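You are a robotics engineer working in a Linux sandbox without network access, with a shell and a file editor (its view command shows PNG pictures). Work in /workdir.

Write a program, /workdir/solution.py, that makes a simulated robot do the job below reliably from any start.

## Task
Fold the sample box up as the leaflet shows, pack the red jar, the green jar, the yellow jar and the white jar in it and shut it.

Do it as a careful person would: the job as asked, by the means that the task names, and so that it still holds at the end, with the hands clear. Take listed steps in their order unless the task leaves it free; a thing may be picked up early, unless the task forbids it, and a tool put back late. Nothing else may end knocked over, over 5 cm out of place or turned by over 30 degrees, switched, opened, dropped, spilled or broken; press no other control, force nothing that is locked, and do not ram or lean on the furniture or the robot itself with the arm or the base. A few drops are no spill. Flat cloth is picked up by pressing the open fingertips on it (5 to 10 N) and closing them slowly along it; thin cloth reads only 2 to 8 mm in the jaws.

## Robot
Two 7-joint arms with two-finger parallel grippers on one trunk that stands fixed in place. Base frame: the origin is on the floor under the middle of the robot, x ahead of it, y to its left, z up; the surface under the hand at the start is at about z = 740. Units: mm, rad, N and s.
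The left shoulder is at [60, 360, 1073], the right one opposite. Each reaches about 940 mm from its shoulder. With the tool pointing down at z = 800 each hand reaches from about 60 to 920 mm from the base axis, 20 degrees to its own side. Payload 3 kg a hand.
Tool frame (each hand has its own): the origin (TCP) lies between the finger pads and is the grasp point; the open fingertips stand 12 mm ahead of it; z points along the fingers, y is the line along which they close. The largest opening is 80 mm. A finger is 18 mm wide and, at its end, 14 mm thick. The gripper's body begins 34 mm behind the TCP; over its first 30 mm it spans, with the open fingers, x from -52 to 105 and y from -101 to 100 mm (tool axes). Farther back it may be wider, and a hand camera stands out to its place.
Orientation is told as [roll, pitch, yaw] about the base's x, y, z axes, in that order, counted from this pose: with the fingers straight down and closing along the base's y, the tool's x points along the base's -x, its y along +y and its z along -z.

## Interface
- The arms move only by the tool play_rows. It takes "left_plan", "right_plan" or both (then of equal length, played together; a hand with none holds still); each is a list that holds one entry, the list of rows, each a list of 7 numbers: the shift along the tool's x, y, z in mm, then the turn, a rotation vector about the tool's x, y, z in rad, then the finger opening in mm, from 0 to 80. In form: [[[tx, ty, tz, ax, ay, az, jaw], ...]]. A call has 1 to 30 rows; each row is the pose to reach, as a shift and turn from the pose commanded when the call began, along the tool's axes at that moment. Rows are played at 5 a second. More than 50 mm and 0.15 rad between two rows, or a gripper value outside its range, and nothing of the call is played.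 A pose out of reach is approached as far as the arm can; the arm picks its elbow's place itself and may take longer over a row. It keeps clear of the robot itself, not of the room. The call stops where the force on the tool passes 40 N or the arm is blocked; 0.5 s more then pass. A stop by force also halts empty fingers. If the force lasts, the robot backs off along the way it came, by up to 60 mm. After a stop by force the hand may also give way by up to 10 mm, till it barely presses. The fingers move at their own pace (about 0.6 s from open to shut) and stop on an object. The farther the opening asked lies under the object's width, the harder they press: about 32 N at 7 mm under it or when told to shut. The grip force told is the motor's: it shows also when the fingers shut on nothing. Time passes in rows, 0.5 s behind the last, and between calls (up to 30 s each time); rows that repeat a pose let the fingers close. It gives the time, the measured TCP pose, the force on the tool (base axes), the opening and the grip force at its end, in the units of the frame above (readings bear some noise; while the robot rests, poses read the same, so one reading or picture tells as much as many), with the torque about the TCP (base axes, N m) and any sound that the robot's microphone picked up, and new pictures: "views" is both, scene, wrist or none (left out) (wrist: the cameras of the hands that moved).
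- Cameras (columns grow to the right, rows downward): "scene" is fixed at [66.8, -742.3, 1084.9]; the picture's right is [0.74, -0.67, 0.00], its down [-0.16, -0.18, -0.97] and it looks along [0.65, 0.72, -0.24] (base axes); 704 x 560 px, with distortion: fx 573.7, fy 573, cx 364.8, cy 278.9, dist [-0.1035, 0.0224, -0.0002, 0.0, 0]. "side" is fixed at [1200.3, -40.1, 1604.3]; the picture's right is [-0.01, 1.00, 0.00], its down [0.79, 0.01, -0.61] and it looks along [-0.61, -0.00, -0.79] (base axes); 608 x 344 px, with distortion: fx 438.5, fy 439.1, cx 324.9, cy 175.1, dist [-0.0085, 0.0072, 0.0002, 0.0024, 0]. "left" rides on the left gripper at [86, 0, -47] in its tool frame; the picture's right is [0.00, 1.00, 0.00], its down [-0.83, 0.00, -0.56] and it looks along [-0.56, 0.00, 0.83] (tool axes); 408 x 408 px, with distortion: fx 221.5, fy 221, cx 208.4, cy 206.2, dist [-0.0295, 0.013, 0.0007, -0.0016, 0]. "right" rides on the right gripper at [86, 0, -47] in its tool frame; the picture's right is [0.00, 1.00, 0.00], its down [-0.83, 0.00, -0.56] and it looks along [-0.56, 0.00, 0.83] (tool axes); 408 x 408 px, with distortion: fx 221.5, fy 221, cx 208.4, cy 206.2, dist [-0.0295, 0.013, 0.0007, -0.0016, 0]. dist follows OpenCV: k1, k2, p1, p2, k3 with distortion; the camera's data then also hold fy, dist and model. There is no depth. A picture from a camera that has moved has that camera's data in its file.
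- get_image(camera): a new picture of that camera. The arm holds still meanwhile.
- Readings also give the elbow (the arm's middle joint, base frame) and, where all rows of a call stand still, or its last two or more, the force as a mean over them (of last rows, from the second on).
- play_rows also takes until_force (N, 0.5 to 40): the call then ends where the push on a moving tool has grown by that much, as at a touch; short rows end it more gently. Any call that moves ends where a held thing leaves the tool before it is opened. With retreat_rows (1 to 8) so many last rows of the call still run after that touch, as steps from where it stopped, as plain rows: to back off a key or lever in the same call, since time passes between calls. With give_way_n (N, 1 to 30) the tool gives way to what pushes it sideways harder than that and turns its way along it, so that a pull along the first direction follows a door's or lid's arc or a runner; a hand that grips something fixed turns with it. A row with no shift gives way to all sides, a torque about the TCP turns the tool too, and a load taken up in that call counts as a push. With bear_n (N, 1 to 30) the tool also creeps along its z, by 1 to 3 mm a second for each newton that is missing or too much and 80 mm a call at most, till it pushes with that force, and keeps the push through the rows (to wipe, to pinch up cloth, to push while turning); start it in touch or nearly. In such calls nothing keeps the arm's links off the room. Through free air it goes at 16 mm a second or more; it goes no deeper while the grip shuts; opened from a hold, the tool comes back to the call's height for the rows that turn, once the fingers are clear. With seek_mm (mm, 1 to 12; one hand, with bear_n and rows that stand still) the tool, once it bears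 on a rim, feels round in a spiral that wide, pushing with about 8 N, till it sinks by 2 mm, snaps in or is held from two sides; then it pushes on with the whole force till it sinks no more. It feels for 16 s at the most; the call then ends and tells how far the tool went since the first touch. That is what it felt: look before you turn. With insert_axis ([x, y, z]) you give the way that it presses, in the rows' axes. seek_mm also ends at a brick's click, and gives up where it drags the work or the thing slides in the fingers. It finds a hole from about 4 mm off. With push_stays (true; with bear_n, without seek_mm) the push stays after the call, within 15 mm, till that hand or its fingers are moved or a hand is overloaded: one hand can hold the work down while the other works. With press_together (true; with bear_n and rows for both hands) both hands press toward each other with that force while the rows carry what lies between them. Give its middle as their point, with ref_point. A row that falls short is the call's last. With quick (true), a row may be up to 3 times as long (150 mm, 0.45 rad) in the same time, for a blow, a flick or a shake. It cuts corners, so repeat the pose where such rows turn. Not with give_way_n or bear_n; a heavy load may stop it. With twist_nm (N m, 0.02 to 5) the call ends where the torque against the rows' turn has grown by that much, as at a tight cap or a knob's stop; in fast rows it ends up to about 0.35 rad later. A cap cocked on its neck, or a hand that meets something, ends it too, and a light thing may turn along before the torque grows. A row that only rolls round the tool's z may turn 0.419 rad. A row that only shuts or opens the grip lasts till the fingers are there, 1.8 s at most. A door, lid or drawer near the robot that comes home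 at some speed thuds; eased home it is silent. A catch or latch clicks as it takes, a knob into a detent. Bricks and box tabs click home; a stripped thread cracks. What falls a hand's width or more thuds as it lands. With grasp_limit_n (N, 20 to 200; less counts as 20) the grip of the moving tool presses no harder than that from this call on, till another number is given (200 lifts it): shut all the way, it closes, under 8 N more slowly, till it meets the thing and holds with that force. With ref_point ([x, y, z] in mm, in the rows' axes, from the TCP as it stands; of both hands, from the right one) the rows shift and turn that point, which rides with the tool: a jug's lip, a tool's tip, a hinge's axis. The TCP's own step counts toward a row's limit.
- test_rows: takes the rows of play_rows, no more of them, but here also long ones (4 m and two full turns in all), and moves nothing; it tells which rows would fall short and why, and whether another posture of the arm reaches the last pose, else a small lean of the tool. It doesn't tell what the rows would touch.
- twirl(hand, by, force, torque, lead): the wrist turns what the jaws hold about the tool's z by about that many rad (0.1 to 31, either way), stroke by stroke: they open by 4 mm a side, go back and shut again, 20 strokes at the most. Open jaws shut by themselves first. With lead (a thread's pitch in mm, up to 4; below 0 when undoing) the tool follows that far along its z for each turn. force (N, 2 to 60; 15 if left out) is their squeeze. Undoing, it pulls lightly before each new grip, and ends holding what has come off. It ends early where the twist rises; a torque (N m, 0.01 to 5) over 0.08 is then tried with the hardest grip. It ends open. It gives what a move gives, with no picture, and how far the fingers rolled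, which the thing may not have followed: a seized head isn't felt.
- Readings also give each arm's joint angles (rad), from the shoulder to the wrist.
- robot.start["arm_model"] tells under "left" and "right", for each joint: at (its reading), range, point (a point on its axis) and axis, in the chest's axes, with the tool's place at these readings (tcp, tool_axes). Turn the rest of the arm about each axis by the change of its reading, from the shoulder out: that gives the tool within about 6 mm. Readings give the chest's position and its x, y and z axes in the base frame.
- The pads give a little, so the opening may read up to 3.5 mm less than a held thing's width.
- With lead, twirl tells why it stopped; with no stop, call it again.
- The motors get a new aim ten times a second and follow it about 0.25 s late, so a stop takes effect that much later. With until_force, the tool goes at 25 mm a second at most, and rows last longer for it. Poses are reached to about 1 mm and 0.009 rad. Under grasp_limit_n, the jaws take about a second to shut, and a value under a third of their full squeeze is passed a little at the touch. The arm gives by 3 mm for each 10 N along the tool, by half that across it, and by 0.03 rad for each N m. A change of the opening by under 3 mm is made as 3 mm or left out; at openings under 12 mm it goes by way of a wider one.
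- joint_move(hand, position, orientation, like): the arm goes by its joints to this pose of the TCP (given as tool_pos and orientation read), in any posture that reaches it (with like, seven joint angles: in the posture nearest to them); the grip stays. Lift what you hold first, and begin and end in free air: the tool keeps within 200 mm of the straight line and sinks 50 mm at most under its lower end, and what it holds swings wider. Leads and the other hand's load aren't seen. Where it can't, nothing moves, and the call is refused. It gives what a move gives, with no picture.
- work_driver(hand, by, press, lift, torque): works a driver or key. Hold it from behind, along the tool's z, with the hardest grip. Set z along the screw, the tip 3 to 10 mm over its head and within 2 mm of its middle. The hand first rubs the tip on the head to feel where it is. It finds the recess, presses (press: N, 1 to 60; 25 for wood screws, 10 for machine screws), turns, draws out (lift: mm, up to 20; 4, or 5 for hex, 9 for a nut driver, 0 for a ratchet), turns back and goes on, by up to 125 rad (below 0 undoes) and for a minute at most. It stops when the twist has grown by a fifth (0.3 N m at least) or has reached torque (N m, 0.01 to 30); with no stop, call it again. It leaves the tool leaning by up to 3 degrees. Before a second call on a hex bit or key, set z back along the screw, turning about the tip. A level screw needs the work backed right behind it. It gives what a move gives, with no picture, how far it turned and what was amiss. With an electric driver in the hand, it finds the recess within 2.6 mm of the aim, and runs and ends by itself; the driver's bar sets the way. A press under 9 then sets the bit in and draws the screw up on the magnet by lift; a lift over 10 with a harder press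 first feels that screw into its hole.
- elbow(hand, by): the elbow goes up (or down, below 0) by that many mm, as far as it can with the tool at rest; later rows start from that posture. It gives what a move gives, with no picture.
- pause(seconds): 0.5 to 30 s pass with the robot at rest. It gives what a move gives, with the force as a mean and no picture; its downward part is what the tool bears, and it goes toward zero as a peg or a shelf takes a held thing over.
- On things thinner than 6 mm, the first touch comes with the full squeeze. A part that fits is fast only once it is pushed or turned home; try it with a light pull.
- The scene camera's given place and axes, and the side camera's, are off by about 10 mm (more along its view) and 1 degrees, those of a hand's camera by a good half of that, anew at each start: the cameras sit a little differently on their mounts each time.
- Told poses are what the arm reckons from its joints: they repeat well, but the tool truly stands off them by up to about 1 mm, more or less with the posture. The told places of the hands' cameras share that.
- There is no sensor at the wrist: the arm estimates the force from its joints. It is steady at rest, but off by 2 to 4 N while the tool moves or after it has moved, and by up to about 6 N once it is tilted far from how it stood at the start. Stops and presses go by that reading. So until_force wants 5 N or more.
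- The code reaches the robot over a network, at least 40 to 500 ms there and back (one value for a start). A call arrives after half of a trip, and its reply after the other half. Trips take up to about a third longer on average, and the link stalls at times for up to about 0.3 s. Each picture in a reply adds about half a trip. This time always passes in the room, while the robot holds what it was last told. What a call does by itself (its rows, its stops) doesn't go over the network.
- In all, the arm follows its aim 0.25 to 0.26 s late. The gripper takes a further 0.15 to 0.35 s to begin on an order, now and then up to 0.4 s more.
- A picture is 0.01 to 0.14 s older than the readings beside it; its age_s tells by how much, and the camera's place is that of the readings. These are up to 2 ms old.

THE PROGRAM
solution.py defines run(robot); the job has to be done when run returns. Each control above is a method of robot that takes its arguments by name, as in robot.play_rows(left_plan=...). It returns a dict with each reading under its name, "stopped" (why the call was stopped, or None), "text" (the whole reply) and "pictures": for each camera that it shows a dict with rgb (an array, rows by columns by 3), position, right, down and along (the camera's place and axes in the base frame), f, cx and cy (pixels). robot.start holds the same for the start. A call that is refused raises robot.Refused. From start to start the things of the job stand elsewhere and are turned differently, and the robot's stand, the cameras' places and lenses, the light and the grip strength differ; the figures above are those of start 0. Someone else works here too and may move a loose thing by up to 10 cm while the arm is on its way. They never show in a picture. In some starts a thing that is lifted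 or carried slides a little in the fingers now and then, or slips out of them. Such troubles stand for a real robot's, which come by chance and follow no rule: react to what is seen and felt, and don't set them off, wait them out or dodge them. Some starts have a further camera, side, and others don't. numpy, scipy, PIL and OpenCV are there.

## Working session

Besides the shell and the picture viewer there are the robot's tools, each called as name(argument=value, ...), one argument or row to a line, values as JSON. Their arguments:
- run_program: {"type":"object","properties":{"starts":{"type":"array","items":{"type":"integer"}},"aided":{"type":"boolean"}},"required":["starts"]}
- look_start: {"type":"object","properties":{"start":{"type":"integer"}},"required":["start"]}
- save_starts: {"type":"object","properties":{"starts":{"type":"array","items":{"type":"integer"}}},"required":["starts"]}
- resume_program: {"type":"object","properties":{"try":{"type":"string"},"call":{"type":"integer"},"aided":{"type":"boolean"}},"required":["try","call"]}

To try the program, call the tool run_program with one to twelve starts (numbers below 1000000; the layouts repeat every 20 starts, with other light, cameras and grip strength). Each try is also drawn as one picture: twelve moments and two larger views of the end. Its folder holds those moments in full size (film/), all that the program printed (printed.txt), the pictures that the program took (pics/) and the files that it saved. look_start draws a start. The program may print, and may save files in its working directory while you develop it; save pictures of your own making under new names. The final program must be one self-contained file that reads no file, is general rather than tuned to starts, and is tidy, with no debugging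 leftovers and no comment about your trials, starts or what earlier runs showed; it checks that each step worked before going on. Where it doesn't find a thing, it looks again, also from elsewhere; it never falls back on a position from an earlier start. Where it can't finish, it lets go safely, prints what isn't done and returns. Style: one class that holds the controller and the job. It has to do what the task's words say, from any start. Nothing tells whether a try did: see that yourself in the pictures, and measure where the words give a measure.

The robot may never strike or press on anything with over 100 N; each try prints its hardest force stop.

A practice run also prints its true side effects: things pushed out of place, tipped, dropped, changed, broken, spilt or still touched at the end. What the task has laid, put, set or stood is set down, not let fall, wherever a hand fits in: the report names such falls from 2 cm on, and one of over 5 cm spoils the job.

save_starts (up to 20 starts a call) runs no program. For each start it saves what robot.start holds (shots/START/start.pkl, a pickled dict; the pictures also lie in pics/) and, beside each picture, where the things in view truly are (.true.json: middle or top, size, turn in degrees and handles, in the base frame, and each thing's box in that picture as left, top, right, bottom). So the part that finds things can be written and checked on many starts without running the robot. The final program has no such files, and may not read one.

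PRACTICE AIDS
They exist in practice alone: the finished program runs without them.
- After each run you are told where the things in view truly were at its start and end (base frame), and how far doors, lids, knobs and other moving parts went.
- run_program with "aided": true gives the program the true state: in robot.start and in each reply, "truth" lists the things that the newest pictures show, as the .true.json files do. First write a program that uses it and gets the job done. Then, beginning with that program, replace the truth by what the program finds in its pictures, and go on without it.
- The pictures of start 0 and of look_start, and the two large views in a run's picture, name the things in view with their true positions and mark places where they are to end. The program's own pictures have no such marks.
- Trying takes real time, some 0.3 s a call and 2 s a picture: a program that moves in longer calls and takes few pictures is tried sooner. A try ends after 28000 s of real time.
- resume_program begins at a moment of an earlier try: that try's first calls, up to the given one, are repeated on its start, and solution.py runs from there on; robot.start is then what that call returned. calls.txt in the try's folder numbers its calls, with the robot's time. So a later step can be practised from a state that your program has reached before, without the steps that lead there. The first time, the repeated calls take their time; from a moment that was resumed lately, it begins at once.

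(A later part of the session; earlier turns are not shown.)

```bash
cd /workdir && sed -n 1,380p src/d_job.py
```

```text
    # ------------------------------------------------------------------ placing the box

    def rolled(self):
        return self.angles['front'] > 75 and self.angles['inner'] > 65

    def loose_jars(self):
        return {name: place for name, place in self.jars.items() if not self.is_packed(name)}

    def work_place(self, needs):
        """The box's pose in which both arms reach it, and how much farther out it may stand.

        Each need is (how far the work reaches out beyond the box's middle, from Y, to Y).
        """
        edge, depth = self.free_table()
        x = handy = max(520, edge + 115)
        far_out, leftward, reach, ahead = (0, -85, 730, 140) if self.rolled() else (125, 150, 720, 260)
        for _ in range(2):
            lowest = SHOULDER['left'][1] - leftward - np.sqrt(max(reach ** 2 - (x + far_out - SHOULDER['left'][0]) ** 2, 0))
            highest = min([-50] + [jar[1] - ahead for jar in self.loose_jars().values() if abs(jar[0] - x) < 230])
            y = max(min(self.pose[1], highest - 5), lowest + 5)
            ys = y - self.cells[0, :, 1]
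            limit = min(depth[(ys > a) & (ys < b)].min() - out for out, a, b in (*needs, (152, -215, 215), (142, 215, 320)))
            x = max(min(handy, limit - 6), edge + 80)
        return vec(x, y, 180), np.clip(limit - x, 6, 20)

    def make_room(self, *needs):
        """Slides the box to its place of work, with nothing in the hands' way."""
        for _ in range(6):
            target, leeway = self.work_place(needs)
            self.clear_way(target)
            off = self.pose - target
            if -np.clip(target[0] - 500, 8, 20) < off[0] < leeway and abs(off[1]) < 9 and abs(off[2]) < 3.5:
                return
            (self.drag if self.rolled() else self.slide)(target)
            self.look()
        raise RuntimeError('the box does not slide into place')

    def in_the_way(self, place, target):
        """Whether a jar at this place would meet the box on its way to the target, or the hands at work there."""
        point = vec(*place, TABLE)
        x, y, _ = np.abs(self.to_box(point, target) - 60 * Y)
        if x < 182 and y < (185 if self.rolled() else 308):
            return True
        for f in np.linspace(0.1, 1, 10):
            x, y, _ = self.to_box(point, self.pose + f * (target - self.pose))
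            reaches = [(90, -80)] if self.rolled() else [(138, -133), (83, -191)]
            if any(np.hypot(max(abs(x) - half, 0), max(end - y, 0)) < JAR_RADIUS + 3 and y < 340 for half, end in reaches):
                return True
        return False

    def clear_way(self, target):
        """Sets the jars that are in the way aside."""
        names = [name for name, place in self.loose_jars().items() if self.in_the_way(place, target)]
        for name in names:
            spot = next((spot for spot in self.free_spots(self.jars[name])
                         if self.gap(spot, name) > 85 and not self.in_the_way(spot - (0, 45), target)), None)
            if spot is None:
                raise RuntimeError(f'there is no room to set the {name} jar aside')
            self.set_down(spot, self.pick_up(name), lift=45)
        if names:
            self.look()

    def slide(self, target):
        """Presses on both ends of the blank and draws it over the table."""
        points = {'left': vec(0, -165, CARD), 'right': vec(0, 160, CARD)}
        tools = {'left': self.within_reach('left', points['left'], lean(0, -8) @ FRONT), 'right': lean(0, 4) @ BACK}

        def ways(poses, up):
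            return {hand: [self.at(points[hand] + Z * up, tools[hand], self.foot(tools[hand]), 0, pose) for pose in poses]
                    for hand in HANDS}

        def between_hands():
            left, right = (self.measured(hand)[0] for hand in HANDS)
            return vec(*(left + right)[:2] / 2, np.degrees(np.arctan2(*(left - right)[1::-1])))
        self.move(ways([self.pose], 60))
        self.check_unmoved(*HANDS)
        self.move(ways([self.pose], 3), step=12)
        self.move(ways([self.pose], 0), step=0.6, rest=1)
        self.move(ways([self.pose], 0), rest=4, bear_n=8)
        way = target - self.pose
        way += np.clip(way * 0.3, (-5, -2, -1), (2, 2, 1))      # the arms and the pads give a little
        before = between_hands()
        with contextlib.suppress(RuntimeError):                 # if the fingertips judder, see how far the box came
            self.move(ways([self.pose + f * way for f in np.linspace(0.2, 1, 5)], 0), step=6, rest=1, bear_n=8)
        self.pose = self.pose + between_hands() - before

    def drag(self, target):
        """Takes the box by its rolled wall and draws it over the table."""
        wall = vec(0, -73.5, 36)
        self.go('left', self.at(wall + 75 * Z, NEAR, jaw=50))
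        self.check_unmoved('left')
        self.go('left', self.at(wall, NEAR), step=12)
        if not 4 < self.grip('left', 0) < 15:
            raise RuntimeError('the rolled wall is not between the fingers')
        way = target - self.pose
        self.go('left', [self.at(wall, NEAR, pose=self.pose + f * way) for f in np.linspace(0.2, 1, 5)], step=8, rest=1)
        self.pose = target
        self.grip('left', 50)

    # ------------------------------------------------------------------ folding one panel

    def find_edge(self, hand, edge, outward, tool):
        """Feels for a flat panel's free edge with the side of the closed fingertips; gives where it is."""
        foot = self.foot(tool, toward=-outward)
        sunk = (tool @ (foot - self.foot(tool)))[2]
        outside = edge + 8 * outward + sunk * Z
        self.settle(hand, self.at(outside + 20 * Z, tool, foot, 0))
        self.settle(hand, self.at(outside + 2.5 * Z, tool, foot), step=6)
        sag, ride = 0.4 * (outward[0] > 0), 1.0 * (outward[0] < 0)      # an arm sags reaching out and rides up drawing in
        if self.go(hand, self.at(outside + (1 + sag) * Z, tool, foot), step=0.35, until_force=5):
            self.go(hand, self.shifted(hand, 0.7 * Z, jaw=0))
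        if not self.touch(hand, self.shifted(hand, -16 * outward - ride * Z)):
            raise RuntimeError("a panel's edge was not felt")
        return self.aimed(hand, foot)

    def lift_edge(self, hand, edge, outward, length, tool, top, press, creep=0.06, dwell=3):
        """Presses against a flat panel's edge and lifts it by friction, so that it stays a little off the table.

        Gives where on the box the edge was felt.
        """
        foot = self.foot(tool, toward=-outward)
        found = self.find_edge(hand, edge, outward, tool)
        felt = found - self.give() @ turn(Z, self.pose[2])
        crease = found - length * outward
        self.go(hand, self.at(found - press * outward, tool, foot), step=2)
        self.go(hand, [self.at(crease + (length - press - creep * a) * swing(outward, a)[0], tool, foot)
                       for a in np.arange(2, top + 0.1, 3)], step=8, rest=5 * dwell)
        self.go(hand, self.shifted(hand, 22 * outward + 4 * Z), step=8)
        self.follow_holder()
        return felt

    def bend(self, hand, name, place, length, tool, goal, radius, dwell=7):
        """Bends a panel that stands off the table over to `goal` degrees and lets it spring back."""
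        outward, start = PANELS[name][2], self.angles[name]
        foot, crease = self.foot(tool, toward=-outward), vec(*place, CARD / 2)
        self.farther[name] += 5 * (start > 48)      # it has been bent before and has sprung back too far
        goal += self.farther[name]
        floor = 2 + (tool @ (foot - self.foot(tool)))[2]
        drop = max(crease[2] + length * np.sin(np.radians(min(start, 16))) - floor, 1)

        def point(a):
            along, normal = swing(outward, a)
            if a >= 90:
                return crease + radius * along + 1.5 * normal
            return (crease + (length - np.interp(a, (40, 80), (2.5, 0))) * along + np.interp(a, (40, 80), (0, 1.5)) * normal
                    - Z * np.interp(a, (16, 30, 90), (drop, max(drop, 12), length - radius)))
        outside = point(start) + 11 * outward
        outside[2] = floor if start < 24 else outside[2] - 2
        self.go(hand, self.at(outside * (1, 1, 0) + 75 * Z, tool, foot, 0))
        self.go(hand, self.at(outside + 20 * Z, tool, foot))
        self.go(hand, self.at(outside, tool, foot), step=8)
        if start < 24 and self.touch(hand, self.at(outside - 15 * outward, tool, foot)):
            crease += outward * ((self.aimed(hand, foot) - crease) @ outward - length * np.cos(np.radians(15)))
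        first = 15 if start < 24 else start - 3
        self.go(hand, [self.at(point(a), tool, foot) for a in np.linspace(first, goal, int((goal - first) / 6) + 2)], step=10)
        self.wait(dwell)
        self.go(hand, [self.at(point(a), tool, foot) for a in np.linspace(goal, 0.45 * goal, 6)], step=14)
        self.go(hand, self.shifted(hand, 6 * outward + 45 * Z))
        self.angles[name] = max(start, 0.63 * (goal - 12))

    def crease(self, hand, name, place, length, tool, goal, radius, dwell=7):
        """Lifts a panel off the table if it still lies flat, and bends it over."""
        outward = PANELS[name][2]
        if self.angles[name] < 10:
            edge = vec(*place, 0) + length * outward
            self.go(hand, self.at(edge + 10 * outward + 85 * Z, tool, jaw=0))
            self.lift_edge(hand, edge, outward, length, tool, top=40, press=4.3)
            self.angles[name] = 17
        self.bend(hand, name, place, length, tool, goal, radius, dwell)

    # ------------------------------------------------------------------ the leaflet's steps

    def hold_end(self, hand, y=167):
        self.hold(hand, (0, END[hand] * y, CARD), at_own_end(hand, 18), 80)

    def start_side(self, side, sign, hand):
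        self.make_room(*[(245, 0, 130)] * (sign < 0))
        self.hold_end(OTHER[hand], 64)
        self.go(hand, self.at((sign * 150, END[hand] * 110, 100), at_own_end(hand, 12), jaw=0))
        self.crease(hand, side + ' side', (sign * 86.5, END[hand] * 55), 53.5, at_own_end(hand, 12), 62, 43, dwell=4)

    def stand_side(self, side, sign, hand):
        self.make_room(*[(245, -45, 60)] * (sign < 0))
        self.hold_end(OTHER[hand])
        self.bend(hand, side + ' side', (sign * 86.5, END[hand] * 10), 53.5, at_own_end(hand, 8), 138, 43)

    def fold_ear(self, name, sx, hand):
        """Sweeps an ear of a standing side inward, while the other hand holds the box's other end."""
        sy = END[hand]
        fingers = np.array([(9 * a, 14 * b, 0) for a in (-1, 1) for b in (-1, 1)])

        def pose(a, up=0):
            along, normal = (turn(Z, sx * sy * a) @ way for way in (sy * Y, sx * X))
            tool = lean(sx * np.interp(a, (45, 100), (17, 0)), sy * np.interp(a, (-10, 40), (8, 16))) @ NEAR
            corners = fingers @ tool.T
            height = np.interp(a, (30, 60, 100), (5, 9, 18)) + up - corners[:, 2].min()
            beside = 1.5 - (corners @ normal).min()
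            return self.at(vec(sx * 88, sy * 73.2, height) + 38 * along + beside * normal, tool, jaw=0)
        self.make_room(*[(172, -215, 215)] * (sx < 0))
        self.hold_end(OTHER[hand])
        self.go(hand, pose(-18, 75))
        self.go(hand, pose(-18), step=15)
        self.go(hand, [pose(a) for a in np.linspace(-5, 150, 20)], step=12)
        self.wait(6)
        self.go(hand, [pose(a) for a in np.linspace(150, 72, 7)], step=14)
        self.go(hand, pose(72, 70))
        self.angles[name] = 87

    def look_at_ear(self, name, hand):
        self.look(['near side'], ['far side'], [name])
        if self.angles[name] > 25:
            self.read_ear(name, self.views[HANDS.index(hand)])

    def pinch_near_side(self):
        """Takes the near side between the right hand's fingers and holds it upright."""
        def pose(a, back=0, jaw=None):
            tilt = lean(90 - a, 0)
            tool = tilt @ at_own_end('right', 30)
            return self.at(vec(86.5, 40, 1.5) + 30.5 * tilt[:, 2] - back * tool[:, 2], tool, jaw=jaw)
        start = min(self.angles['near side'], 89)
        self.go('right', pose(start, 70, 36))
        self.check_unmoved('right')
        self.go('right', pose(start), step=15)
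        if not 1 < self.grip('right', 0) < 7:
            raise RuntimeError('the near side is not between the fingers')
        self.go('right', [pose(a) for a in np.linspace(start, 89, 5)], rest=2)
        self.angles['near side'] = 89
        self.holder, self.held_at, self.push = 'right', self.measured('right')[0], 0

    def front_edge(self, front=None, inner=None):
        """The way from the front wall's crease to the tips of the tabs, as they stand or at these angles."""
        if front is None:
            front, inner = self.angles['front'], self.angles['inner']
        return 53.5 * swing(-Y, front)[0] + 60.5 * swing(-Y, front + 2 * inner)[0]

    def lift_front(self):
        """Lifts the front wall off the table and looks how high its edge stays."""
        felt = self.lift_edge('left', vec(48, -191, 0), -Y, 113, NEAR, top=53, press=2, creep=0.1, dwell=2)
        pose = vec(*self.to_base(Y * np.clip(felt[1] + 189.5, -2.5, 2.5))[:2], self.pose[2])
        self.go('left', self.at((48, -170, 130), NEAR, jaw=80), rest=1)
        views = self.photos(['left'])
        self.angles['inner'] = 2.5
        self.read_creases(views, ['front'], {'front': 8})
        self.fit(views, ['front'])
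        self.pose = pose
        if self.front_edge()[2] < 11:
            raise RuntimeError('the front wall has stayed on the table')

    def push_front(self, edges, overlap, last, buckled):
        """Pushes with the back of one finger just under each (edge, slope) of the inner wall, then on through `last`."""
        def slant(y, z):
            """The finger leans back to get under the wall, but never so far that the hand could meet a jar."""
            return min(0.5 * z, 40) if buckled else min(0.45 * z, np.interp(y, (-100, -45), (28, 0)))

        def pose(y, z, back=0, up=0):
            x, jaw = np.interp(y, (-110, -40), (48, 0)), np.interp(y, (-160, -110), (0, 50 if buckled else 64))
            return self.at((x, y - back, z + up), lean(0, -slant(y, z)) @ NEAR, vec(0, -jaw / 2 - 14, 12), jaw)
        way = []
        for edge, slope in edges:
            point = vec(0, -76.5, CARD / 2) + edge
            _, y, z = point - overlap * swing(-Y, max(90 - slant(point[1], point[2] - 10), slope))[0]
            way.append((y, max(z, 3.5)))
        self.go('left', [pose(*way[0], 20, up) for up in (70, 20)])
        self.go('left', pose(*way[0], 16), step=8)
        self.go('left', [pose(*point) for point in way + last], step=6)

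    def raise_front(self):
        """Pushes the front wall up against the ears and the inner wall on over them.

        The card clings to the finger, which therefore keeps its distance from the crease, or the wall would buckle.
        """
        edge = self.front_edge()
        first = min(np.degrees(np.arctan2(edge[2], -edge[1])), 80)
        edges = [((np.linalg.norm(edge) - 1.5 + 0.03 * (a - first)) * swing(-Y, a)[0], a) for a in np.arange(first, 91, 4)]
        self.push_front(edges, 11, [(-62, 98), (-50, 93), (-40, 86), (-30, 76), (-24, 68), (-20, 61)], buckled=False)
        self.close_wall()

    def raise_buckled_front(self):
        """Once the top crease has given, the inner wall folds over first, and the second finger stands the front wall up."""
        first, edges = min(self.angles['front'], 50), []
        for front in np.arange(first, 51, 4):
            loaded = np.interp(front, (13, 43, 50), (30, 58, 75)) * (front > first)
            bend = min(max(2 * self.angles['inner'], loaded), 130 - front)
            edges.append((self.front_edge(front, bend / 2), front + bend))
        self.push_front(edges, 15, [(-72, 78), (-58, 78), (-50, 82), (-39, 87), (-25, 89)], buckled=True)
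        self.go('left', self.astride(-79.5, -37, 50), step=3, rest=2)
        self.close_wall(first=24)

    def astride(self, outside, inside, height):
        """The left hand over the front wall, with the inner faces of its fingers at these two Y."""
        return self.at((0, (inside + outside) / 2, height), NEAR, jaw=inside - outside)

    def close_wall(self, first=8):
        """One finger presses the inner wall down while the other comes up behind the front wall; then both push it home."""
        for a in range(first, 65, 8):
            along, normal = swing(Y, -a)
            _, inside, z = vec(0, -74, WALL) + np.interp(a, (8, 56), (38, 46)) * along - 2 * normal
            self.go('left', self.astride(-79.5 - np.interp(a, (16, 32), (18, 0)) * (first == 8), inside, z), step=3, rest=2)
        self.seat_tabs()

    def seat_tabs(self):
        """Pinches the two walls together, then lets a lighter pinch slip down them till the tabs click into their slots."""
        for light in (8, 6, 7):
            for jaw in (23, 19, 15, 11):
                self.go('left', self.astride(-79.5, jaw - 79.5, 18 - 0.08 * jaw), step=3, rest=3)
            for _ in range(4):              # the tabs may catch on the floor; each new pinch lets them ride on
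                self.go('left', self.at((0, -74.3, 18), NEAR, jaw=0), rest=4)
                width = self.reading['left_gripper_width']
                if width < 4:
                    raise RuntimeError('the rolled wall is not between the fingers')
                if width < 11:
                    break
                self.grip('left', width + 3)
            self.go('left', self.at((0, -74, 13), NEAR), step=0.7)
            self.grip('left', light)
            self.go('left', self.at((0, -74, 1), NEAR), step=0.6, rest=5)
            if self.clicks >= 2:
                self.grip('left', 20)
                self.go('left', self.at((0, -74, -2), NEAR), step=0.6, rest=10)     # the palm levels the wall's top
                return
            self.grip('left', 16)

    def roll_front(self):
        """Rolls the front wall over the ears, while the right hand holds the box by its near side."""
        self.make_room()
        self.go('left', self.at((48, -215, 110), NEAR, jaw=0))
        self.pinch_near_side()
        if self.front_edge()[2] < 13:
            self.lift_front()
        if self.angles['inner'] < 7:
            self.raise_front()
        else:
            self.raise_buckled_front()
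        self.grip('left', 40)
        self.go('left', self.shifted('left', 90 * Z))
        self.grip('right', 36)
        position, orientation = self.aim['right']
        self.go('right', (position - 90 * orientation[:, 2], orientation, None))
        self.angles.update(ROLLED)

    def look_at_wall(self):
        if self.clicks >= 2:
            self.angles.update(ROLLED)
            self.look()
        else:
            self.look(['front', 'inner'], ['near side'], ['far side'])

    def lock_tabs(self):
        """Takes the rolled wall between the fingers once more to seat its tabs."""
        self.go('left', self.astride(-94, -24, 90))
        self.check_unmoved('left')
        self.go('left', self.astride(-94, -24, 20), step=8)
        self.go('left', [self.astride(-79.5, -40, 20), self.astride(-79.5, -52, 16)], step=2)
        self.seat_tabs()
        self.grip('left', 40)
        self.go('left', self.shifted('left', 90 * Z))

    def lid_slope(self):
        """The angle of the line from the back wall's crease to the lid's end."""
        return self.angles['back'] + 0.73 * self.angles['lid']

    def hold_lid(self):
        """Presses the lid on the table; if the back wall is up, the box rocks back for it. Gives the hand's way back."""
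        tool = lean(0, -18) @ FRONT
        arc = [vec(0, 76.5, CARD) + 75.5 * swing(Y, a)[0] for a in np.arange(self.angles['back'] + 19, 5, -4)]
        self.hold('left', (0, 152, CARD), tool, 50, by_way_of=arc)
        return [self.at(point, tool, self.foot(tool, 50)) for point in reversed(arc)]

    def lift_flap(self):
        self.go('right', [self.at((0, 335, 120), lean(0, 10) @ BACK, jaw=0), self.at((0, 327, 85), NEAR)])
        self.lift_edge('right', vec(0, 317, 0), Y, 44.5, NEAR, top=46, press=4.3)
        self.angles['flap'] = 19

    def flap_edge(self, back, lid, flap):
        """Where the flap's free edge is at these angles of the back wall, the lid and the flap."""
        slopes = np.cumsum([back, lid, flap])
        return vec(0, 76.5, CARD / 2) + sum(length * swing(Y, a)[0] for length, a in zip((53, 143, 44.7), slopes))

    def at_flap(self, angles, depth, jaw, slant=None):
        """The right hand with the flap's edge so deep between its fingers; if they are open, lying on the lower one."""
```

```bash
cd /workdir && sed -n 381,740p src/d_job.py
```

```text
        tool = lean(0, 90 - sum(angles) if slant is None else slant) @ NEAR
        underside = self.flap_edge(*angles) + CARD / 2 * swing(Y, sum(angles))[1] * (jaw > 0)
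        return self.at(underside, tool, vec(0, -jaw / 2, 12 - depth), jaw)

    def scoop_flap(self):
        """Gets one finger under the flap's edge, lifts till the flap lies along it, and shuts the fingers on the flap."""
        start = vec(*(self.angles[crease] for crease in ('back', 'lid', 'flap')))
        depth = min(self.flap_edge(*start)[2] - 7, 14)
        position, orientation, _ = self.at_flap(start, depth, 80, slant=20)
        outward = turn(Z, self.pose[2]) @ Y
        self.go('right', [(position + 9 * outward + up * Z, orientation, 80) for up in (70, 20)])
        self.go('right', (position + 9 * outward, orientation, None), step=6)
        if self.lid_slope() < 3:
            if not self.touch('right', (position - 8 * outward, orientation, None)):
                raise RuntimeError("the flap's edge was not felt")
            self.pose = self.pose + outward * ((self.aim['right'][0] - position) @ outward + 1)
        self.lid_lifted = True
        end = np.maximum(start + (0, 0, 9), (18, 13, 28))
        self.go('right', [self.at_flap(start + (end - start) * (f, f, 0.4 + 0.6 * f), depth, 80, slant=20 + 10 * f)
                          for f in np.linspace(0.1, 1, 5)], step=10)
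        self.go('right', [self.at_flap(end, 33, jaw) for jaw in (80, 40, 3, 0)], step=10, rest=3)
        if not 1 < self.reading['right_gripper_width'] < 7:
            raise RuntimeError('the flap is not between the fingers')
        return end[0] + 0.73 * end[1]

    def raise_back_wall(self):
        """Draws the lid up by its flap till the back wall stands against the ears, and eases it back."""
        self.make_room(LID_ROOM)
        if self.lid_slope() < 3 and self.angles['flap'] < 13:
            self.hold_lid()
            self.lift_flap()
            self.look(['flap'])
            if self.angles['flap'] < 13:
                raise RuntimeError('the flap has stayed on the table')
        self.hold('left', (0, -73, WALL), lean(0, -30) @ FRONT, 70, 25)
        first = self.scoop_flap()
        self.go('right', [self.at_flap((a, 0, np.interp(a, (27, 107), (31, -6))), np.interp(a, (27, 60), (34, 30)), 0)
                          for a in np.linspace(first + 5, 107, 16)], step=15)      # drawn taut, so that the lid bends little
        self.wait(3)
        if self.reading['right_gripper_width'] < 1:
            raise RuntimeError('the flap slipped from the fingers')
        self.go('right', [self.at_flap((a, 0, np.interp(a, (42, 107), (50, -6))), 34, 0) for a in range(102, 41, -6)], step=20)
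        self.grip('right', 50)
        self.go('right', self.shifted('right', 50 * Z))
        self.angles.update(back=34, lid=9, flap=20)

    def unfolded_edges(self):
        return [name for name, least in (('far wing', 87), ('near wing', 87), ('flap', 60)) if self.angles[name] <= least]

    def fold_edges(self):
        """Folds the wings and the flap in, with the table backing the lid."""
        tool, names = lean(0, 20) @ BACK, self.unfolded_edges()
        self.make_room(LID_ROOM)
        way_back = self.hold_lid()
        for name, sign in (('far wing', -1), ('near wing', 1)):
            if name in names:
                self.crease('right', name, (sign * 82, 243), 45.5, tool, 158, 32)
        if 'flap' in names:
            if self.angles['flap'] < 10:
                self.lift_flap()
            self.bend('right', 'flap', (0, 272.5), 44.5, tool, 122, 33)
        self.go('right', self.at((0, 330, 200), BACK))
        self.go('left', way_back, step=6)

    # ------------------------------------------------------------------ the jars

    def is_packed(self, name):
        """Whether a jar stands in the box, clear of where the wings and the flap come down."""
        if name not in self.jars or not self.rolled() or self.axis[name][2] < 1:
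            return False
        x, y, _ = self.to_box(vec(*self.jars[name], TABLE))
        return abs(x) < 57 and -42 < y < 56

    def gap(self, place, name):
        """How far a place is from the middle of the nearest other jar."""
        return min([np.linalg.norm(place - other) for key, other in self.jars.items() if key != name] + [np.inf])

    def free_spots(self, near):
        """Spots on the table, on the left hand's side, in order of their distance from a place."""
        edge, _ = self.free_table()
        table = cv2.blur((self.bare | self.covered).astype(np.float32), (21, 21)) > 0.9
        x, y = self.cells[..., 0], self.cells[..., 1]
        spots = self.cells[table & (x > max(edge + 70, 400)) & (x < 700) & (y > 0) & (x % 12 == 0) & (y % 12 == 0)]
        return sorted(spots, key=lambda spot: np.linalg.norm(spot - near))

    def grip_for(self, name):
        """The left hand's orientation (base frame) in which its fingers keep clearest of the other jars and the box."""
        place, axis = self.jars[name], self.axis[name]
        yaws = range(-30, 151, 10) if axis[2] else (np.degrees(np.arctan2(axis[1], axis[0])) + vec(30, 120)) % 180 - 30

        def room(yaw):
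            gaps = [48]
            for finger in (place + s * 35 * turn(Z, yaw)[:2, 0] for s in (-1, 1)):
                x, y, _ = np.abs(self.to_box(vec(*finger, TABLE)))
                gaps += [self.gap(finger, name), abs(max(x - 85, y - 74)) - 5 + JAR_RADIUS]
            return min(gaps) - 0.02 * abs(yaw - 10)
        tool = turn(Z, max(yaws, key=room) + 180 - self.pose[2]) @ FRONT
        return turn(Z, self.pose[2]) @ self.within_reach('left', self.to_box(vec(*place, TABLE)), tool)

    def hover(self, name, height):
        """Brings the open left hand over a jar and takes a picture."""
        tool = self.grip_for(name)
        self.go('left', [(vec(*self.jars[name], TABLE + z), tool, 60) for z in (max(height, 100), height)], step=30, rest=1)
        return self.photos(['left'])[0]

    def come_over(self, name):
        """Follows a jar, wherever it has got to, till the left hand is right over it."""
        for _ in range(5):
            self.rise(120)
            places = ((540, 230), self.pose[:2] + (0, 90), (640, 300), (440, 400), (620, 80))
            if name not in self.jars and not any(self.sight(name, *self.look_down({'left': place}, 330)) for place in places):
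                break
            expected = self.jars[name]
            if self.sight(name, self.hover(name, 135)) and np.linalg.norm(self.jars[name] - expected) < 15:
                return
        raise RuntimeError(f'the {name} jar is not to be seen')

    def grasp(self, name):
        """Takes the jar under the left hand; gives the orientation that it is held in."""
        tool, place = self.grip_for(name), vec(*self.jars[name], TABLE + GRASP)
        self.go('left', [(vec(*place[:2], self.aim['left'][0][2]), tool, 60), (place + 26 * Z, tool, 60)], step=25)
        if self.touch('left', (place, tool, 60), force=8) or not 25 < self.grip('left', 0) < 42:
            raise RuntimeError(f'the {name} jar is not between the fingers')
        self.carried = name
        return tool

    def pick_up(self, name):
        """Takes a jar with the left hand, standing it up first if it has fallen over; gives the hand's orientation."""
        doubted = np.zeros(2)
        for _ in range(8):
            self.come_over(name)
            place = self.jars[name]
            if self.axis[name][2] < 1:
                self.stand_up(name)
            elif np.linalg.norm(place - doubted) < 4:
                return self.grasp(name)
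            else:
                match, seen = self.find_jar(name, self.hover(name, 58))
                if match > 0.35 and np.linalg.norm(seen - place) < 5:
                    return self.grasp(name)
                doubted = place
        raise RuntimeError(f'the {name} jar does not stand where it was seen')

    def set_down(self, place, tool, floor=0, lift=0):
        """Carries the held jar to a place, lowers it till it stands, and lets go."""
        spot = vec(*place, TABLE + GRASP + floor)
        position, orientation = self.aim['left']
        height = max(position[2], TABLE + GRASP + lift)
        self.go('left', [(vec(*position[:2], height), orientation, 0), (vec(*place, height), tool, 0)], step=25)
        stands = self.touch('left', (spot - 3 * Z, tool, 0), force=7)
        if stands and self.aim['left'][0][2] > spot[2] + 16:
            self.go('left', (vec(*place, height), tool, 0), step=15)
            raise RuntimeError(f'something is under the {self.carried} jar')
        self.jars[self.carried], self.carried = vec(*place), None
        self.go('left', self.shifted('left', 0.7 * Z))
        self.grip('left', 47)
        self.go('left', self.shifted('left', 90 * Z), step=25)

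    def stand_up(self, name):
        """Rolls a fallen jar a quarter turn over its rim; if the hand has no room to lean there, carries it elsewhere first."""
        place, axis = self.jars[name], self.axis[name]
        box = np.vstack([points[0, 0, :, :2] for points in self.shape(self.pose, self.angles).values()])
        _, depth = self.free_table()

        def room(spot):
            reach = 240 - abs(np.linalg.norm(spot - SHOULDER['left']) - 495)
            beyond = depth[np.abs(self.cells[0, :, 1] - spot[1]) < 110].min() - spot[0] - 70
            return min(self.gap(spot, name), np.linalg.norm(box - spot, axis=1).min(), reach, beyond, 130)
        spot = max(self.free_spots(place), key=room, default=place)
        if room(place) < room(spot) - 10:
            self.set_down(spot, self.grasp(name), lift=72)
            return
        way = X[:2] if axis[2] else axis[:2]
        sign = 1 if way @ turn(Z, 150)[:2, 0] > 0 else -1
        level = turn(Z, np.degrees(np.arctan2(*sign * way[::-1]))) @ NEAR
        first, last = (24, -46) if sign > 0 else (46, -24)      # the camera keeps the hand from leaning far to its side

        def pose(slant, height, jaw=None):
            tool = lean(*slant * way) @ level
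            return vec(*place, TABLE + height) - 3 * tool[:, 2], tool, jaw
        self.go('left', [pose(0, 130, 60), pose(first, 110), pose(first, 50)], step=30)
        if self.touch('left', pose(first, JAR_RADIUS), force=8) or not 34 < self.grip('left', 0) < 42:
            raise RuntimeError(f'the fallen {name} jar is not between the fingers')
        self.go('left', [pose(first, 30), pose(last, 30)], step=10)
        self.touch('left', pose(last, JAR_RADIUS), force=7)
        self.grip('left', 47)
        self.wait(1)
        self.go('left', pose(last, 110), step=20)

    def all_packed(self, names):
        return all(map(self.is_packed, names))

    def pack(self):
        """Sets the first jar that is not yet packed into a free place in the box."""
        name = next(itertools.filterfalse(self.is_packed, JARS))
        others = [self.to_box(vec(*self.jars[other], TABLE))[:2] for other in JARS if other != name and self.is_packed(other)]

        def room(slot):
            gaps = [0]
            for other in others:
                gaps += [np.linalg.norm(slot - other) - 44, *(np.linalg.norm(slot + (x, 0) - other) - 28 for x in (-30, 30))]
            return min(gaps)

        def handy(spot):
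            ahead = -self.to_box(vec(*spot, TABLE))[1]
            return min(self.gap(spot, name), 80, ahead / 2, 780 - np.linalg.norm(spot - SHOULDER['left']))
        slots = [vec(x, y) for y in (26, -22) for x in (-32, 32)]
        slot = max(slots + [vec(x, y) for y in range(-34, 39, 6) for x in range(-40, 41, 5)], key=room)
        self.go('right', self.at((0, 325, 170), BACK))      # out of the left forearm's way
        tool = self.pick_up(name)
        if tool[2, 2] > -0.997:         # held aslant, far out: bring it nearer and take it anew
            self.set_down(max(self.free_spots(self.jars[name]), key=handy), tool, lift=45)
            self.pick_up(name)
        self.set_down(self.to_base(vec(*slot, 0))[:2], turn(Z, self.pose[2]) @ FRONT, floor=CARD, lift=72)

    def check_packed(self):
        """Looks into the box from above and keeps as packed only the jars that are seen standing there."""
        self.look()
        self.go('left', self.at((0, 10, 190), FRONT, jaw=80), rest=1)
        view, = self.photos(['left'])
        for name in filter(self.is_packed, JARS):
            self.sight(name, view)

    # ------------------------------------------------------------------ shutting the lid

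    def behind_lid(self, back, lid, distance, slant, jaw):
        """The right hand's leading fingertip on the lid's outer face, at these angles and so far from the lid's crease."""
        along, normal = swing(Y, back + lid)
        tool = lean(0, slant) @ NEAR
        point = vec(0, 76.5, 1.5) + 53 * swing(Y, back)[0] + distance * along
        return self.at(point + normal * (1.5 + 7 * abs(tool[:, 1] @ normal)), tool, vec(0, jaw / 2 + 7, 12), jaw)

    def cupping(self, gap, back=90):
        """The wide open right hand: one finger behind the back wall, the other on the lid, open by `gap` degrees."""
        a, recline = np.radians(gap), turn(X, back - 90)
        slant = gap + np.degrees(np.arcsin((1.5 - 1.8 * np.sin(a) + 10.5 * np.cos(a)) / 80))
        return self.at(vec(0, 76.5, 1.5) + recline @ vec(0, 1.8, 42.5), recline @ lean(0, slant) @ NEAR, vec(0, -40, 12), 80)

    def raise_lid(self):
        """Pushes the lid up from behind till the back wall stands, then on over the box."""
        first = np.clip(self.lid_slope() - 9, 17, 65)
        approach = ((first + 8, 197), (first, 162), (first, 127))
        self.go('right', [self.behind_lid(a, 0, distance, 48, 0) for a, distance in approach])
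        self.go('right', [self.behind_lid(a, 0, np.interp(a, (40, 90), (127, 119)), np.interp(a, (50, 90), (48, 55)),
                                          np.interp(a, (50, 90), (0, 80))) for a in np.linspace(first + 4, 90, 13)], step=15)
        self.go('right', [self.behind_lid(90, a, np.interp(a, (0, 35), (119, 86)), np.interp(a, (0, 35), (55, 61)), 80)
                          for a in range(0, 31, 6)], step=15)
        self.go('right', [self.cupping(gap) for gap in (55, 50, 45, 40, 36, 32)], step=5)

    def return_lid(self):
        """Brings a lid that has been creased and has sprung open over the box again."""
        start = vec(self.angles['back'], self.angles['lid'])
        back = min(start[0] + (130 - start.sum()) / 1.75, 90)       # both creases give under one finger
        end, start = vec(back, 130 - back), start - 8
        self.go('right', [self.behind_lid(*start, distance, 50, 80) for distance in (170, 100)], step=25)
        self.go('right', [self.behind_lid(*start + f * (end - start), 100 - 12 * f, 50, 80)
                          for f in np.linspace(0, 1, 10)], step=10)
        self.go('right', [self.cupping(90 - end[1] + f * (end[1] - 58), back + f * (90 - back))
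                          for f in np.linspace(0, 1, 6)], step=5)

    def tuck_flap(self, tool):
        """Bends the flap in with the left hand and lowers it behind the front wall; tells whether the lid then came down."""
        def pushing(gap, droop):
            along, normal = swing(Y, 180 + droop)
            edge = vec(0, 76.5, 54.5) + 143 * swing(Y, 180 - gap)[0]
            return self.at(edge + 26 * along + (1.5 + 9 * abs(tool[:, 0] @ normal)) * normal, tool, jaw=70)
        self.go('right', [self.cupping(gap) for gap in (28, 24)], step=5)
        position, orientation, _ = pushing(24, 36)
        self.go('left', [(position - 25 * turn(Z, self.pose[2])[:, 1], orientation, None), pushing(24, 36)], step=10)
        self.go('left', [pushing(24, droop) for droop in (42, 48, 54, 60, 66, 72, 78, 82, 86)], step=5)
        gaps = (22, 20, 18, 16.5, 15.5)
        self.move({'left': [pushing(gap, np.interp(gap, (15.5, 24), (88, 86))) for gap in gaps],
                   'right': [self.cupping(gap) for gap in gaps]}, step=3)
        self.go('left', [self.shifted('left', (0, -12, 2)), self.shifted('left', (0, -60, 30))], step=6)
        return not self.go('right', [self.cupping(gap) for gap in (12, 8, 5, 3)], step=2, until_force=22)

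    def shut(self):
        creased = self.angles['lid'] > 26       # by an earlier try
        if not creased:
            self.make_room()
        tool = lean(0, -70) @ BACK      # nearly level, so that the lid can come down over the hand
        self.rise(270)
        self.take_posture('left', self.at((0, -150, 270), tool), wrist=(1.6, 1.1, 0.7))
        self.hold('left', (0, -70, WALL), tool, 70, 13)
        self.go('right', self.at((0, 330, 230), lean(0, 30) @ NEAR, jaw=0))
        (self.return_lid if creased else self.raise_lid)()
        self.angles.update(back=90, lid=90, flap=88)
        self.aim['left'] = self.measured('left')
        self.settle('left', [self.shifted('left', (0, -5, 12)), self.shifted('left', (0, -45, 20))], step=10)
        if not any(self.tuck_flap(tool) for _ in range(3)):
            raise RuntimeError('the lid catches on something')
        self.go('right', [self.cupping(gap) for gap in (1.5, 0.3)], step=2, until_force=20)
        self.wait(5)
        self.go('right', [self.shifted('right', (0, 3, 3)), self.shifted('right', (0, 10, 60))], step=4)

    def is_shut(self):
        return self.angles['back'] > 78 and self.angles['back'] + self.angles['lid'] > 172.5

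    # ------------------------------------------------------------------ the job

    def steps(self):
        """Each step: what it is for, what does it, what measures the outcome, and whether it is done."""
        def measuring(*groups):
            return partial(self.look, *groups)

        def above(angle, crease):
            return lambda: self.angles[crease] > angle
        yield 'find the blank', self.survey, lambda: None, lambda: bool(self.views)
        sides = (('near', 1, 'left'), ('far', -1, 'right'))      # with the hand whose arm keeps clear of the other there
        for side, sign, hand in sides:
            yield (f'lift the {side} side', partial(self.start_side, side, sign, hand),
                   measuring([side + ' side']), above(23, side + ' side'))
        for side, sign, hand in reversed(sides):
            yield (f'stand the {side} side up', partial(self.stand_side, side, sign, hand),
                   measuring([side + ' side']), above(70, side + ' side'))
        for (side, sign, _), (end, hand) in itertools.product(sides, (('back', 'right'), ('front', 'left'))):
            ear = f'{side} {end} ear'
            yield (f'fold the {ear} in', partial(self.fold_ear, ear, sign, hand),
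                   partial(self.look_at_ear, ear, hand), above(70, ear))
        yield 'roll the front wall over the ears', self.roll_front, self.look_at_wall, self.rolled
        yield 'lock the tabs', self.lock_tabs, self.look_at_wall, lambda: self.clicks >= 2
        yield 'raise the back wall', self.raise_back_wall, measuring(['flap']), lambda: self.lid_slope() > 30
        yield ('fold the wings and the flap in', self.fold_edges,
               measuring(['far wing'], ['near wing'], ['flap']), lambda: not self.unfolded_edges())
        for count, name in enumerate(JARS, 1):
            yield f'pack the {name} jar', self.pack, self.check_packed, partial(self.all_packed, JARS[:count])
        yield 'shut the lid', self.shut, self.look, self.is_shut

    def succeeds(self, what, action):
        """Whether an action runs to its end; if not, the hands let go. Pictures that show nothing usable end it, too."""
        try:
            action()
        except (RuntimeError, ValueError, LookupError, cv2.error, self.robot.Refused) as trouble:
            print(f'{what}: {trouble}')
            self.let_go()
            return False
        return True

    def achieve(self, what, act, measure, done):
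        """Works at one step till its outcome is seen; gives up after five tries or if nothing can be seen."""
        for _ in range(5):
            if done():
                return True
            self.succeeds(what, act)
            if not (self.succeeds(what, measure) or self.succeeds(what, measure)):
                return False
        return done()

    def run(self):
        steps = list(self.steps())
        for number, step in enumerate(steps):
            if not self.achieve(*step):
                print('Not done:', '; '.join(what for what, *_ in steps[number:]))
                return
        print('The box is folded, packed and shut.')


def run(robot):
    BoxPacker(robot).run()
```

```bash
cd /workdir && cat src/z_dev.py; cat dev/mk; cat dev/x; cat dev/S; ls runs/083_start64 runs/082_start64
```

```text
# ---- development only
import pickle, traceback
SHORT = {'left side':'far side','right side':'near side','left front ear':'far front ear','right front ear':'near front ear','left back ear':'far back ear','right back ear':'near back ear','front wall':'front','inner wall':'inner','back wall':'back','lid':'lid','left lid wing':'far wing','right lid wing':'near wing','lid flap':'flap'}
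def ab(n): return ''.join(w[0] for w in n.split()) if ' ' in n else n[:3]
def fm(v,n=1): return '('+','.join(f'{x+0:.{n}f}' for x in v)+')'
class Spy:
    def __init__(s, robot, dev): s.r=robot; s.dev=dev; s.start=robot.start; s.Refused=robot.Refused; s.n=0
    def __getattr__(s, k):
        def f(**kw):
            s.n+=1; r=getattr(s.r,k)(**kw); d=s.dev
            for t in r.get('truth') or []: d.T[t['name']]=t; d.Tn[t['name']]=s.n
            st=r.get('stopped')
            who='<'.join(f.name for f in traceback.extract_stack()[-2:-7:-1] if f.name not in('move','go','<lambda>','run'))
            open('trace.txt','a').write(f"{s.n} {r.get('t')} {k} {who} "+' '.join(f"{h[0].upper()}{fm(d.to_box(np.array(r[h+'_tool_pos'])))}F{fm(np.array(r[h+'_wrist_force'])@turn(Z,d.pose[2]),0)}w{r[h+'_gripper_width']:.0f}q{r[h+'_joint angles'][2]:.1f}" for h in HANDS if h+'_tool_pos' in r)+f" {(st or '')[:90]} {r.get('heard') or ''}\n")
            if 'left_joint angles' in r: open('joints.txt','a').write(f"{s.n} "+' '.join(str(x) for h in HANDS for x in r[h+'_joint angles'])+'\n')
            for l in str(r.get('text')).splitlines():
                if l and not re.match(r'(t:|left_|right_|chest|stops so|stopped|heard|(left|right) joints allow|(left|right) hand out of reach|truth|picture)',l) and k!='get_image': d.log('  NOTE',who,l[:150])
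            if st and 'changed' not in st: d.log('  stop',who,st[:100])
            tx=str(r.get('text'))
            if 'out of reach' in tx and k!='elbow': d.log('  TEXT',who,[l.replace('out of reach, approached as far as the arm can','')[:120] for l in tx.splitlines() if 'out of reach' in l])
            if r.get('heard'): d.log('  heard',r['heard'])
            return r
        return f
class Dev(BoxPacker):
    def __init__(s, robot):
        s.T={}; s.Tn={}; s.q=None; s.jm={}; super().__init__(Spy(robot,s))
    def log(s,*a): open('log.txt','a').write(f"[{s.robot.n} {s.reading.get('t',0):.0f}s] "+' '.join(map(str,a))+'\n')
    def fit(s,*a,**k): s.q=super().fit(*a,**k); return s.q
    def find_jar(s,n,v):
        r=super().find_jar(n,v); s.jm[n]=r[0]; return r
    def sight(s,n,v):
        r=super().sight(n,v); t=s.T.get(n+' jar')
        s.log('  there',n,round(v['origin'][2]-787),r,'%.2f'%s.jm[n],fm(s.jars[n]-t['centre'][:2]) if t and n in s.jars else '',fm(s.axis[n]) if s.axis[n][2]<1 else ''); return r
    def stand_up(s,n): s.log('  STAND',n,fm(s.jars[n],0),fm(s.axis[n])); super().stand_up(n)
    def report(s,tag,creases=()):
        o=f'{tag} q{s.q:.2f} {fm(s.pose,0)}'; b=s.T.get('sample box')
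        if b: o+=f" err{fm((s.pose[:2]-b['centre'][:2])@turn(Z,s.pose[2])[:2,:2])}y{(s.pose[2]-b['yaw']+180)%360-180:.1f}"+(f" tilt{b['tilt']}" if b['tilt'] else '')
        for k,v in SHORT.items():
            t=s.T.get('sample box '+k,{}).get('now')
            if v in creases or (t is not None and s.Tn['sample box '+k]>=s.robot.n-1 and abs(t-s.angles[v])>7): o+=f" {ab(v)}={s.angles[v]:.0f}"+(f"/{t:.0f}" if t is not None else '')
        s.log(o)
        pickle.dump({k:getattr(s,k) for k in KEEP},open(f'state_{s.robot.n:03d}.pkl','wb'))
    def jarlog(s):
        s.log('  jars',*[f"{n[0]}{fm(p-s.T[n+' jar']['centre'][:2],0) if n+' jar' in s.T else fm(p,0)}" for n,p in s.jars.items()])
    def survey(s):
        try: super().survey()
        finally:
            s.report('survey'); e,d=s.free_table(); s.log('  mount',*[fm(m) for m in s.mount.values()],'edge',e,'depth',fm(d[40:230:20],0)); s.jarlog()
    def look(s,*g,**k):
        try: super().look(*g,**k)
        finally: s.report('look',[c for x in g for c in x]+['back','lid']*s.lid_lifted)
    def read_ear(s,n,v):
        super().read_ear(n,v); s.report('look',[n])
    def push_front(s,*a,**k):
        s.log('  edge',fm(s.front_edge()[1:]+(-76.5,1.5),0),fm([s.angles['front'],s.angles['inner']],0),'q%.2f'%(s.q or 0)); super().push_front(*a,**k)
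    def drag(s,t): s.log('  drag',fm(t,0)); super().drag(t)
    def slide(s,t): s.log('  slide',fm(t,0)); super().slide(t)
    def set_down(s,p,*a,**k): s.log('  set',s.carried,fm(p,0)); super().set_down(p,*a,**k)
    def let_go(s):
        import sys; s.log('  TROUBLE',sys.exc_info()[1]); super().let_go()
    def steps(s):
        for what,act,m,done in list(super().steps())[FIRST:LAST]:
            def a(what=what,act=act,n=itertools.count()): s.log('==',what,next(n) or ''); act()
            yield what,a,m,done
KEEP=('clicks','mount','table_warmth','bare','covered','pose','angles','jars','axis','lid_lifted')
FIRST,LAST,STATE=0,99,None
def run(robot):
    d=Dev(robot)
    if STATE:
        import base64,zlib
        for k,v in pickle.loads(zlib.decompress(base64.b64decode(STATE))).items(): setattr(d,k,v)
    d.run(); d.log('end')
#!/bin/bash
# mk [final] | mk FIRST LAST [state.pkl]
cd /workdir; cat src/a_head.py src/b_arm.py src/c_eye.py src/d_job.py > solution.py
[ "$1" = final ] && exit
cat src/z_dev.py >> solution.py
[ -n "$1" ] && echo "FIRST,LAST=$1,$2" >> solution.py
[ -n "$3" ] && python3 -c "
import base64,zlib,sys; print('STATE=%r'%base64.b64encode(zlib.compress(open('$3','rb').read())))" >> solution.py
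python3 -c "import ast;ast.parse(open('solution.py').read())"
#!/bin/bash
# x state.pkl < experiment body (function body using s)
cd /workdir; dev/mk 0 0 $1
{ cat <<'F'
def tr(s,tag,*names,cam='scene'):
    s.robot.get_image(camera=cam); r=s.reading
    s.log(tag,*[f"{ab(n)}={s.T.get('sample box '+n,{}).get('now')}" for n in names],*[f"{h[0].upper()}{fm(s.to_box(s.measured(h)[0]))}F{fm(np.array(r[h+'_wrist_force'])@turn(Z,s.pose[2]),0)}w{r[h+'_gripper_width']:.1f}" for h in HANDS])
def experiment(s):
F
sed 's/^/    /'; echo "Dev.run=experiment"; } >> solution.py
python3 -c "import ast;ast.parse(open('solution.py').read())"
#!/usr/bin/env python3
import sys,glob,os,re
runs=sorted(os.listdir('/workdir/runs')); n=sys.argv[1] if len(sys.argv)>1 else runs[-1].split('_')[0]
for d in [r for r in runs if r.startswith(n+'_')]:
    if len(sys.argv)>2 and not any(d.endswith('start'+a) for a in sys.argv[2:]): continue
    out=[]; qs=[]; errs=[]
    for l in open(f'/workdir/runs/{d}/log.txt'):
        m=re.match(r'\[(\d+) (\d+)s\] (.*)',l.rstrip())
        if not m: continue
        c,t,x=m.groups(); x=x.strip()
        if x.startswith('=='):
            if re.search(r'\d$',x): out.append(f'\n  [{c}] AGAIN {x[3:]}:')
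            continue
        if x.startswith(('look','survey')):
            q=float(re.search(r'q([\d.]+)',x).group(1)); qs.append(q); e=re.search(r'err\(([-\d.]+),([-\d.]+)\)y([-\d.]+)(.*)',x)
            if e:
                errs.append([float(v) for v in e.groups()[:3]]); rest=e.group(4).strip()
            else: rest=x.split(')',1)[1].strip()
            if x.startswith('survey'): out.append(x.split(' err')[0][7:])
            rest=' '.join(w for w in rest.split() if not re.fullmatch(r'\w+=-?\d+/-?\d+',w) or abs(eval(w.split('=')[1].replace('/','-')))>3 or w[:3] in('bac','lid'))
            if rest: out.append(rest+';')
        elif x.startswith('mount'): out.append('edge'+x.split('edge')[1].split('depth')[0][:4])
        elif x.startswith('jars'): 
            if len(qs)==1 or re.search(r'[(,]-?(\d\d|[6-9])',x): out.append(x)
        elif x.startswith('there'):
            w=x.split(); e=max(map(abs,eval(w[5]))) if len(w)>5 else 0
            if w[3]!='True' or float(w[4])<0.78 or e>2.5: out.append('{'+x[6:]+'}')
        elif x.startswith('edge'): out.append('E'+x[5:])
        elif x.startswith('slide'): out.append('>'+x[6:])
        elif x.startswith('set'): out.append(x.split()[1])
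        elif x.startswith('heard'): out.append('*'+x[6:]+'*')
        elif 'held thing' in x and ('close_wall' in x or 'seat_tabs' in x): pass
        elif x=='end': out.append(f'END {c} {t}s')
        else: out.append(f'\n  [{c}] {x[:110]}\n   ')
    import numpy as np
    E=np.array(errs or [[0,0,0]])
    print(f'## {d} qmin {min(qs or [0])} err {np.median(E,0).round(1)} max {np.abs(E).max(0)}\n   ',' '.join(out))
    p=open(f'/workdir/runs/{d}/printed.txt').read()
    if 'Traceback' in p: print(p[p.index('Traceback'):][-700:])
runs/082_start64:
calls.txt
film
film.png
joints.txt
log.txt
pics
printed.txt
solution.py
state_064.pkl
trace.txt

runs/083_start64:
calls.txt
film
film.png
joints.txt
log.txt
pics
printed.txt
solution.py
state_010.pkl
state_029.pkl
state_052.pkl
state_123.pkl
state_127.pkl
trace.txt
```

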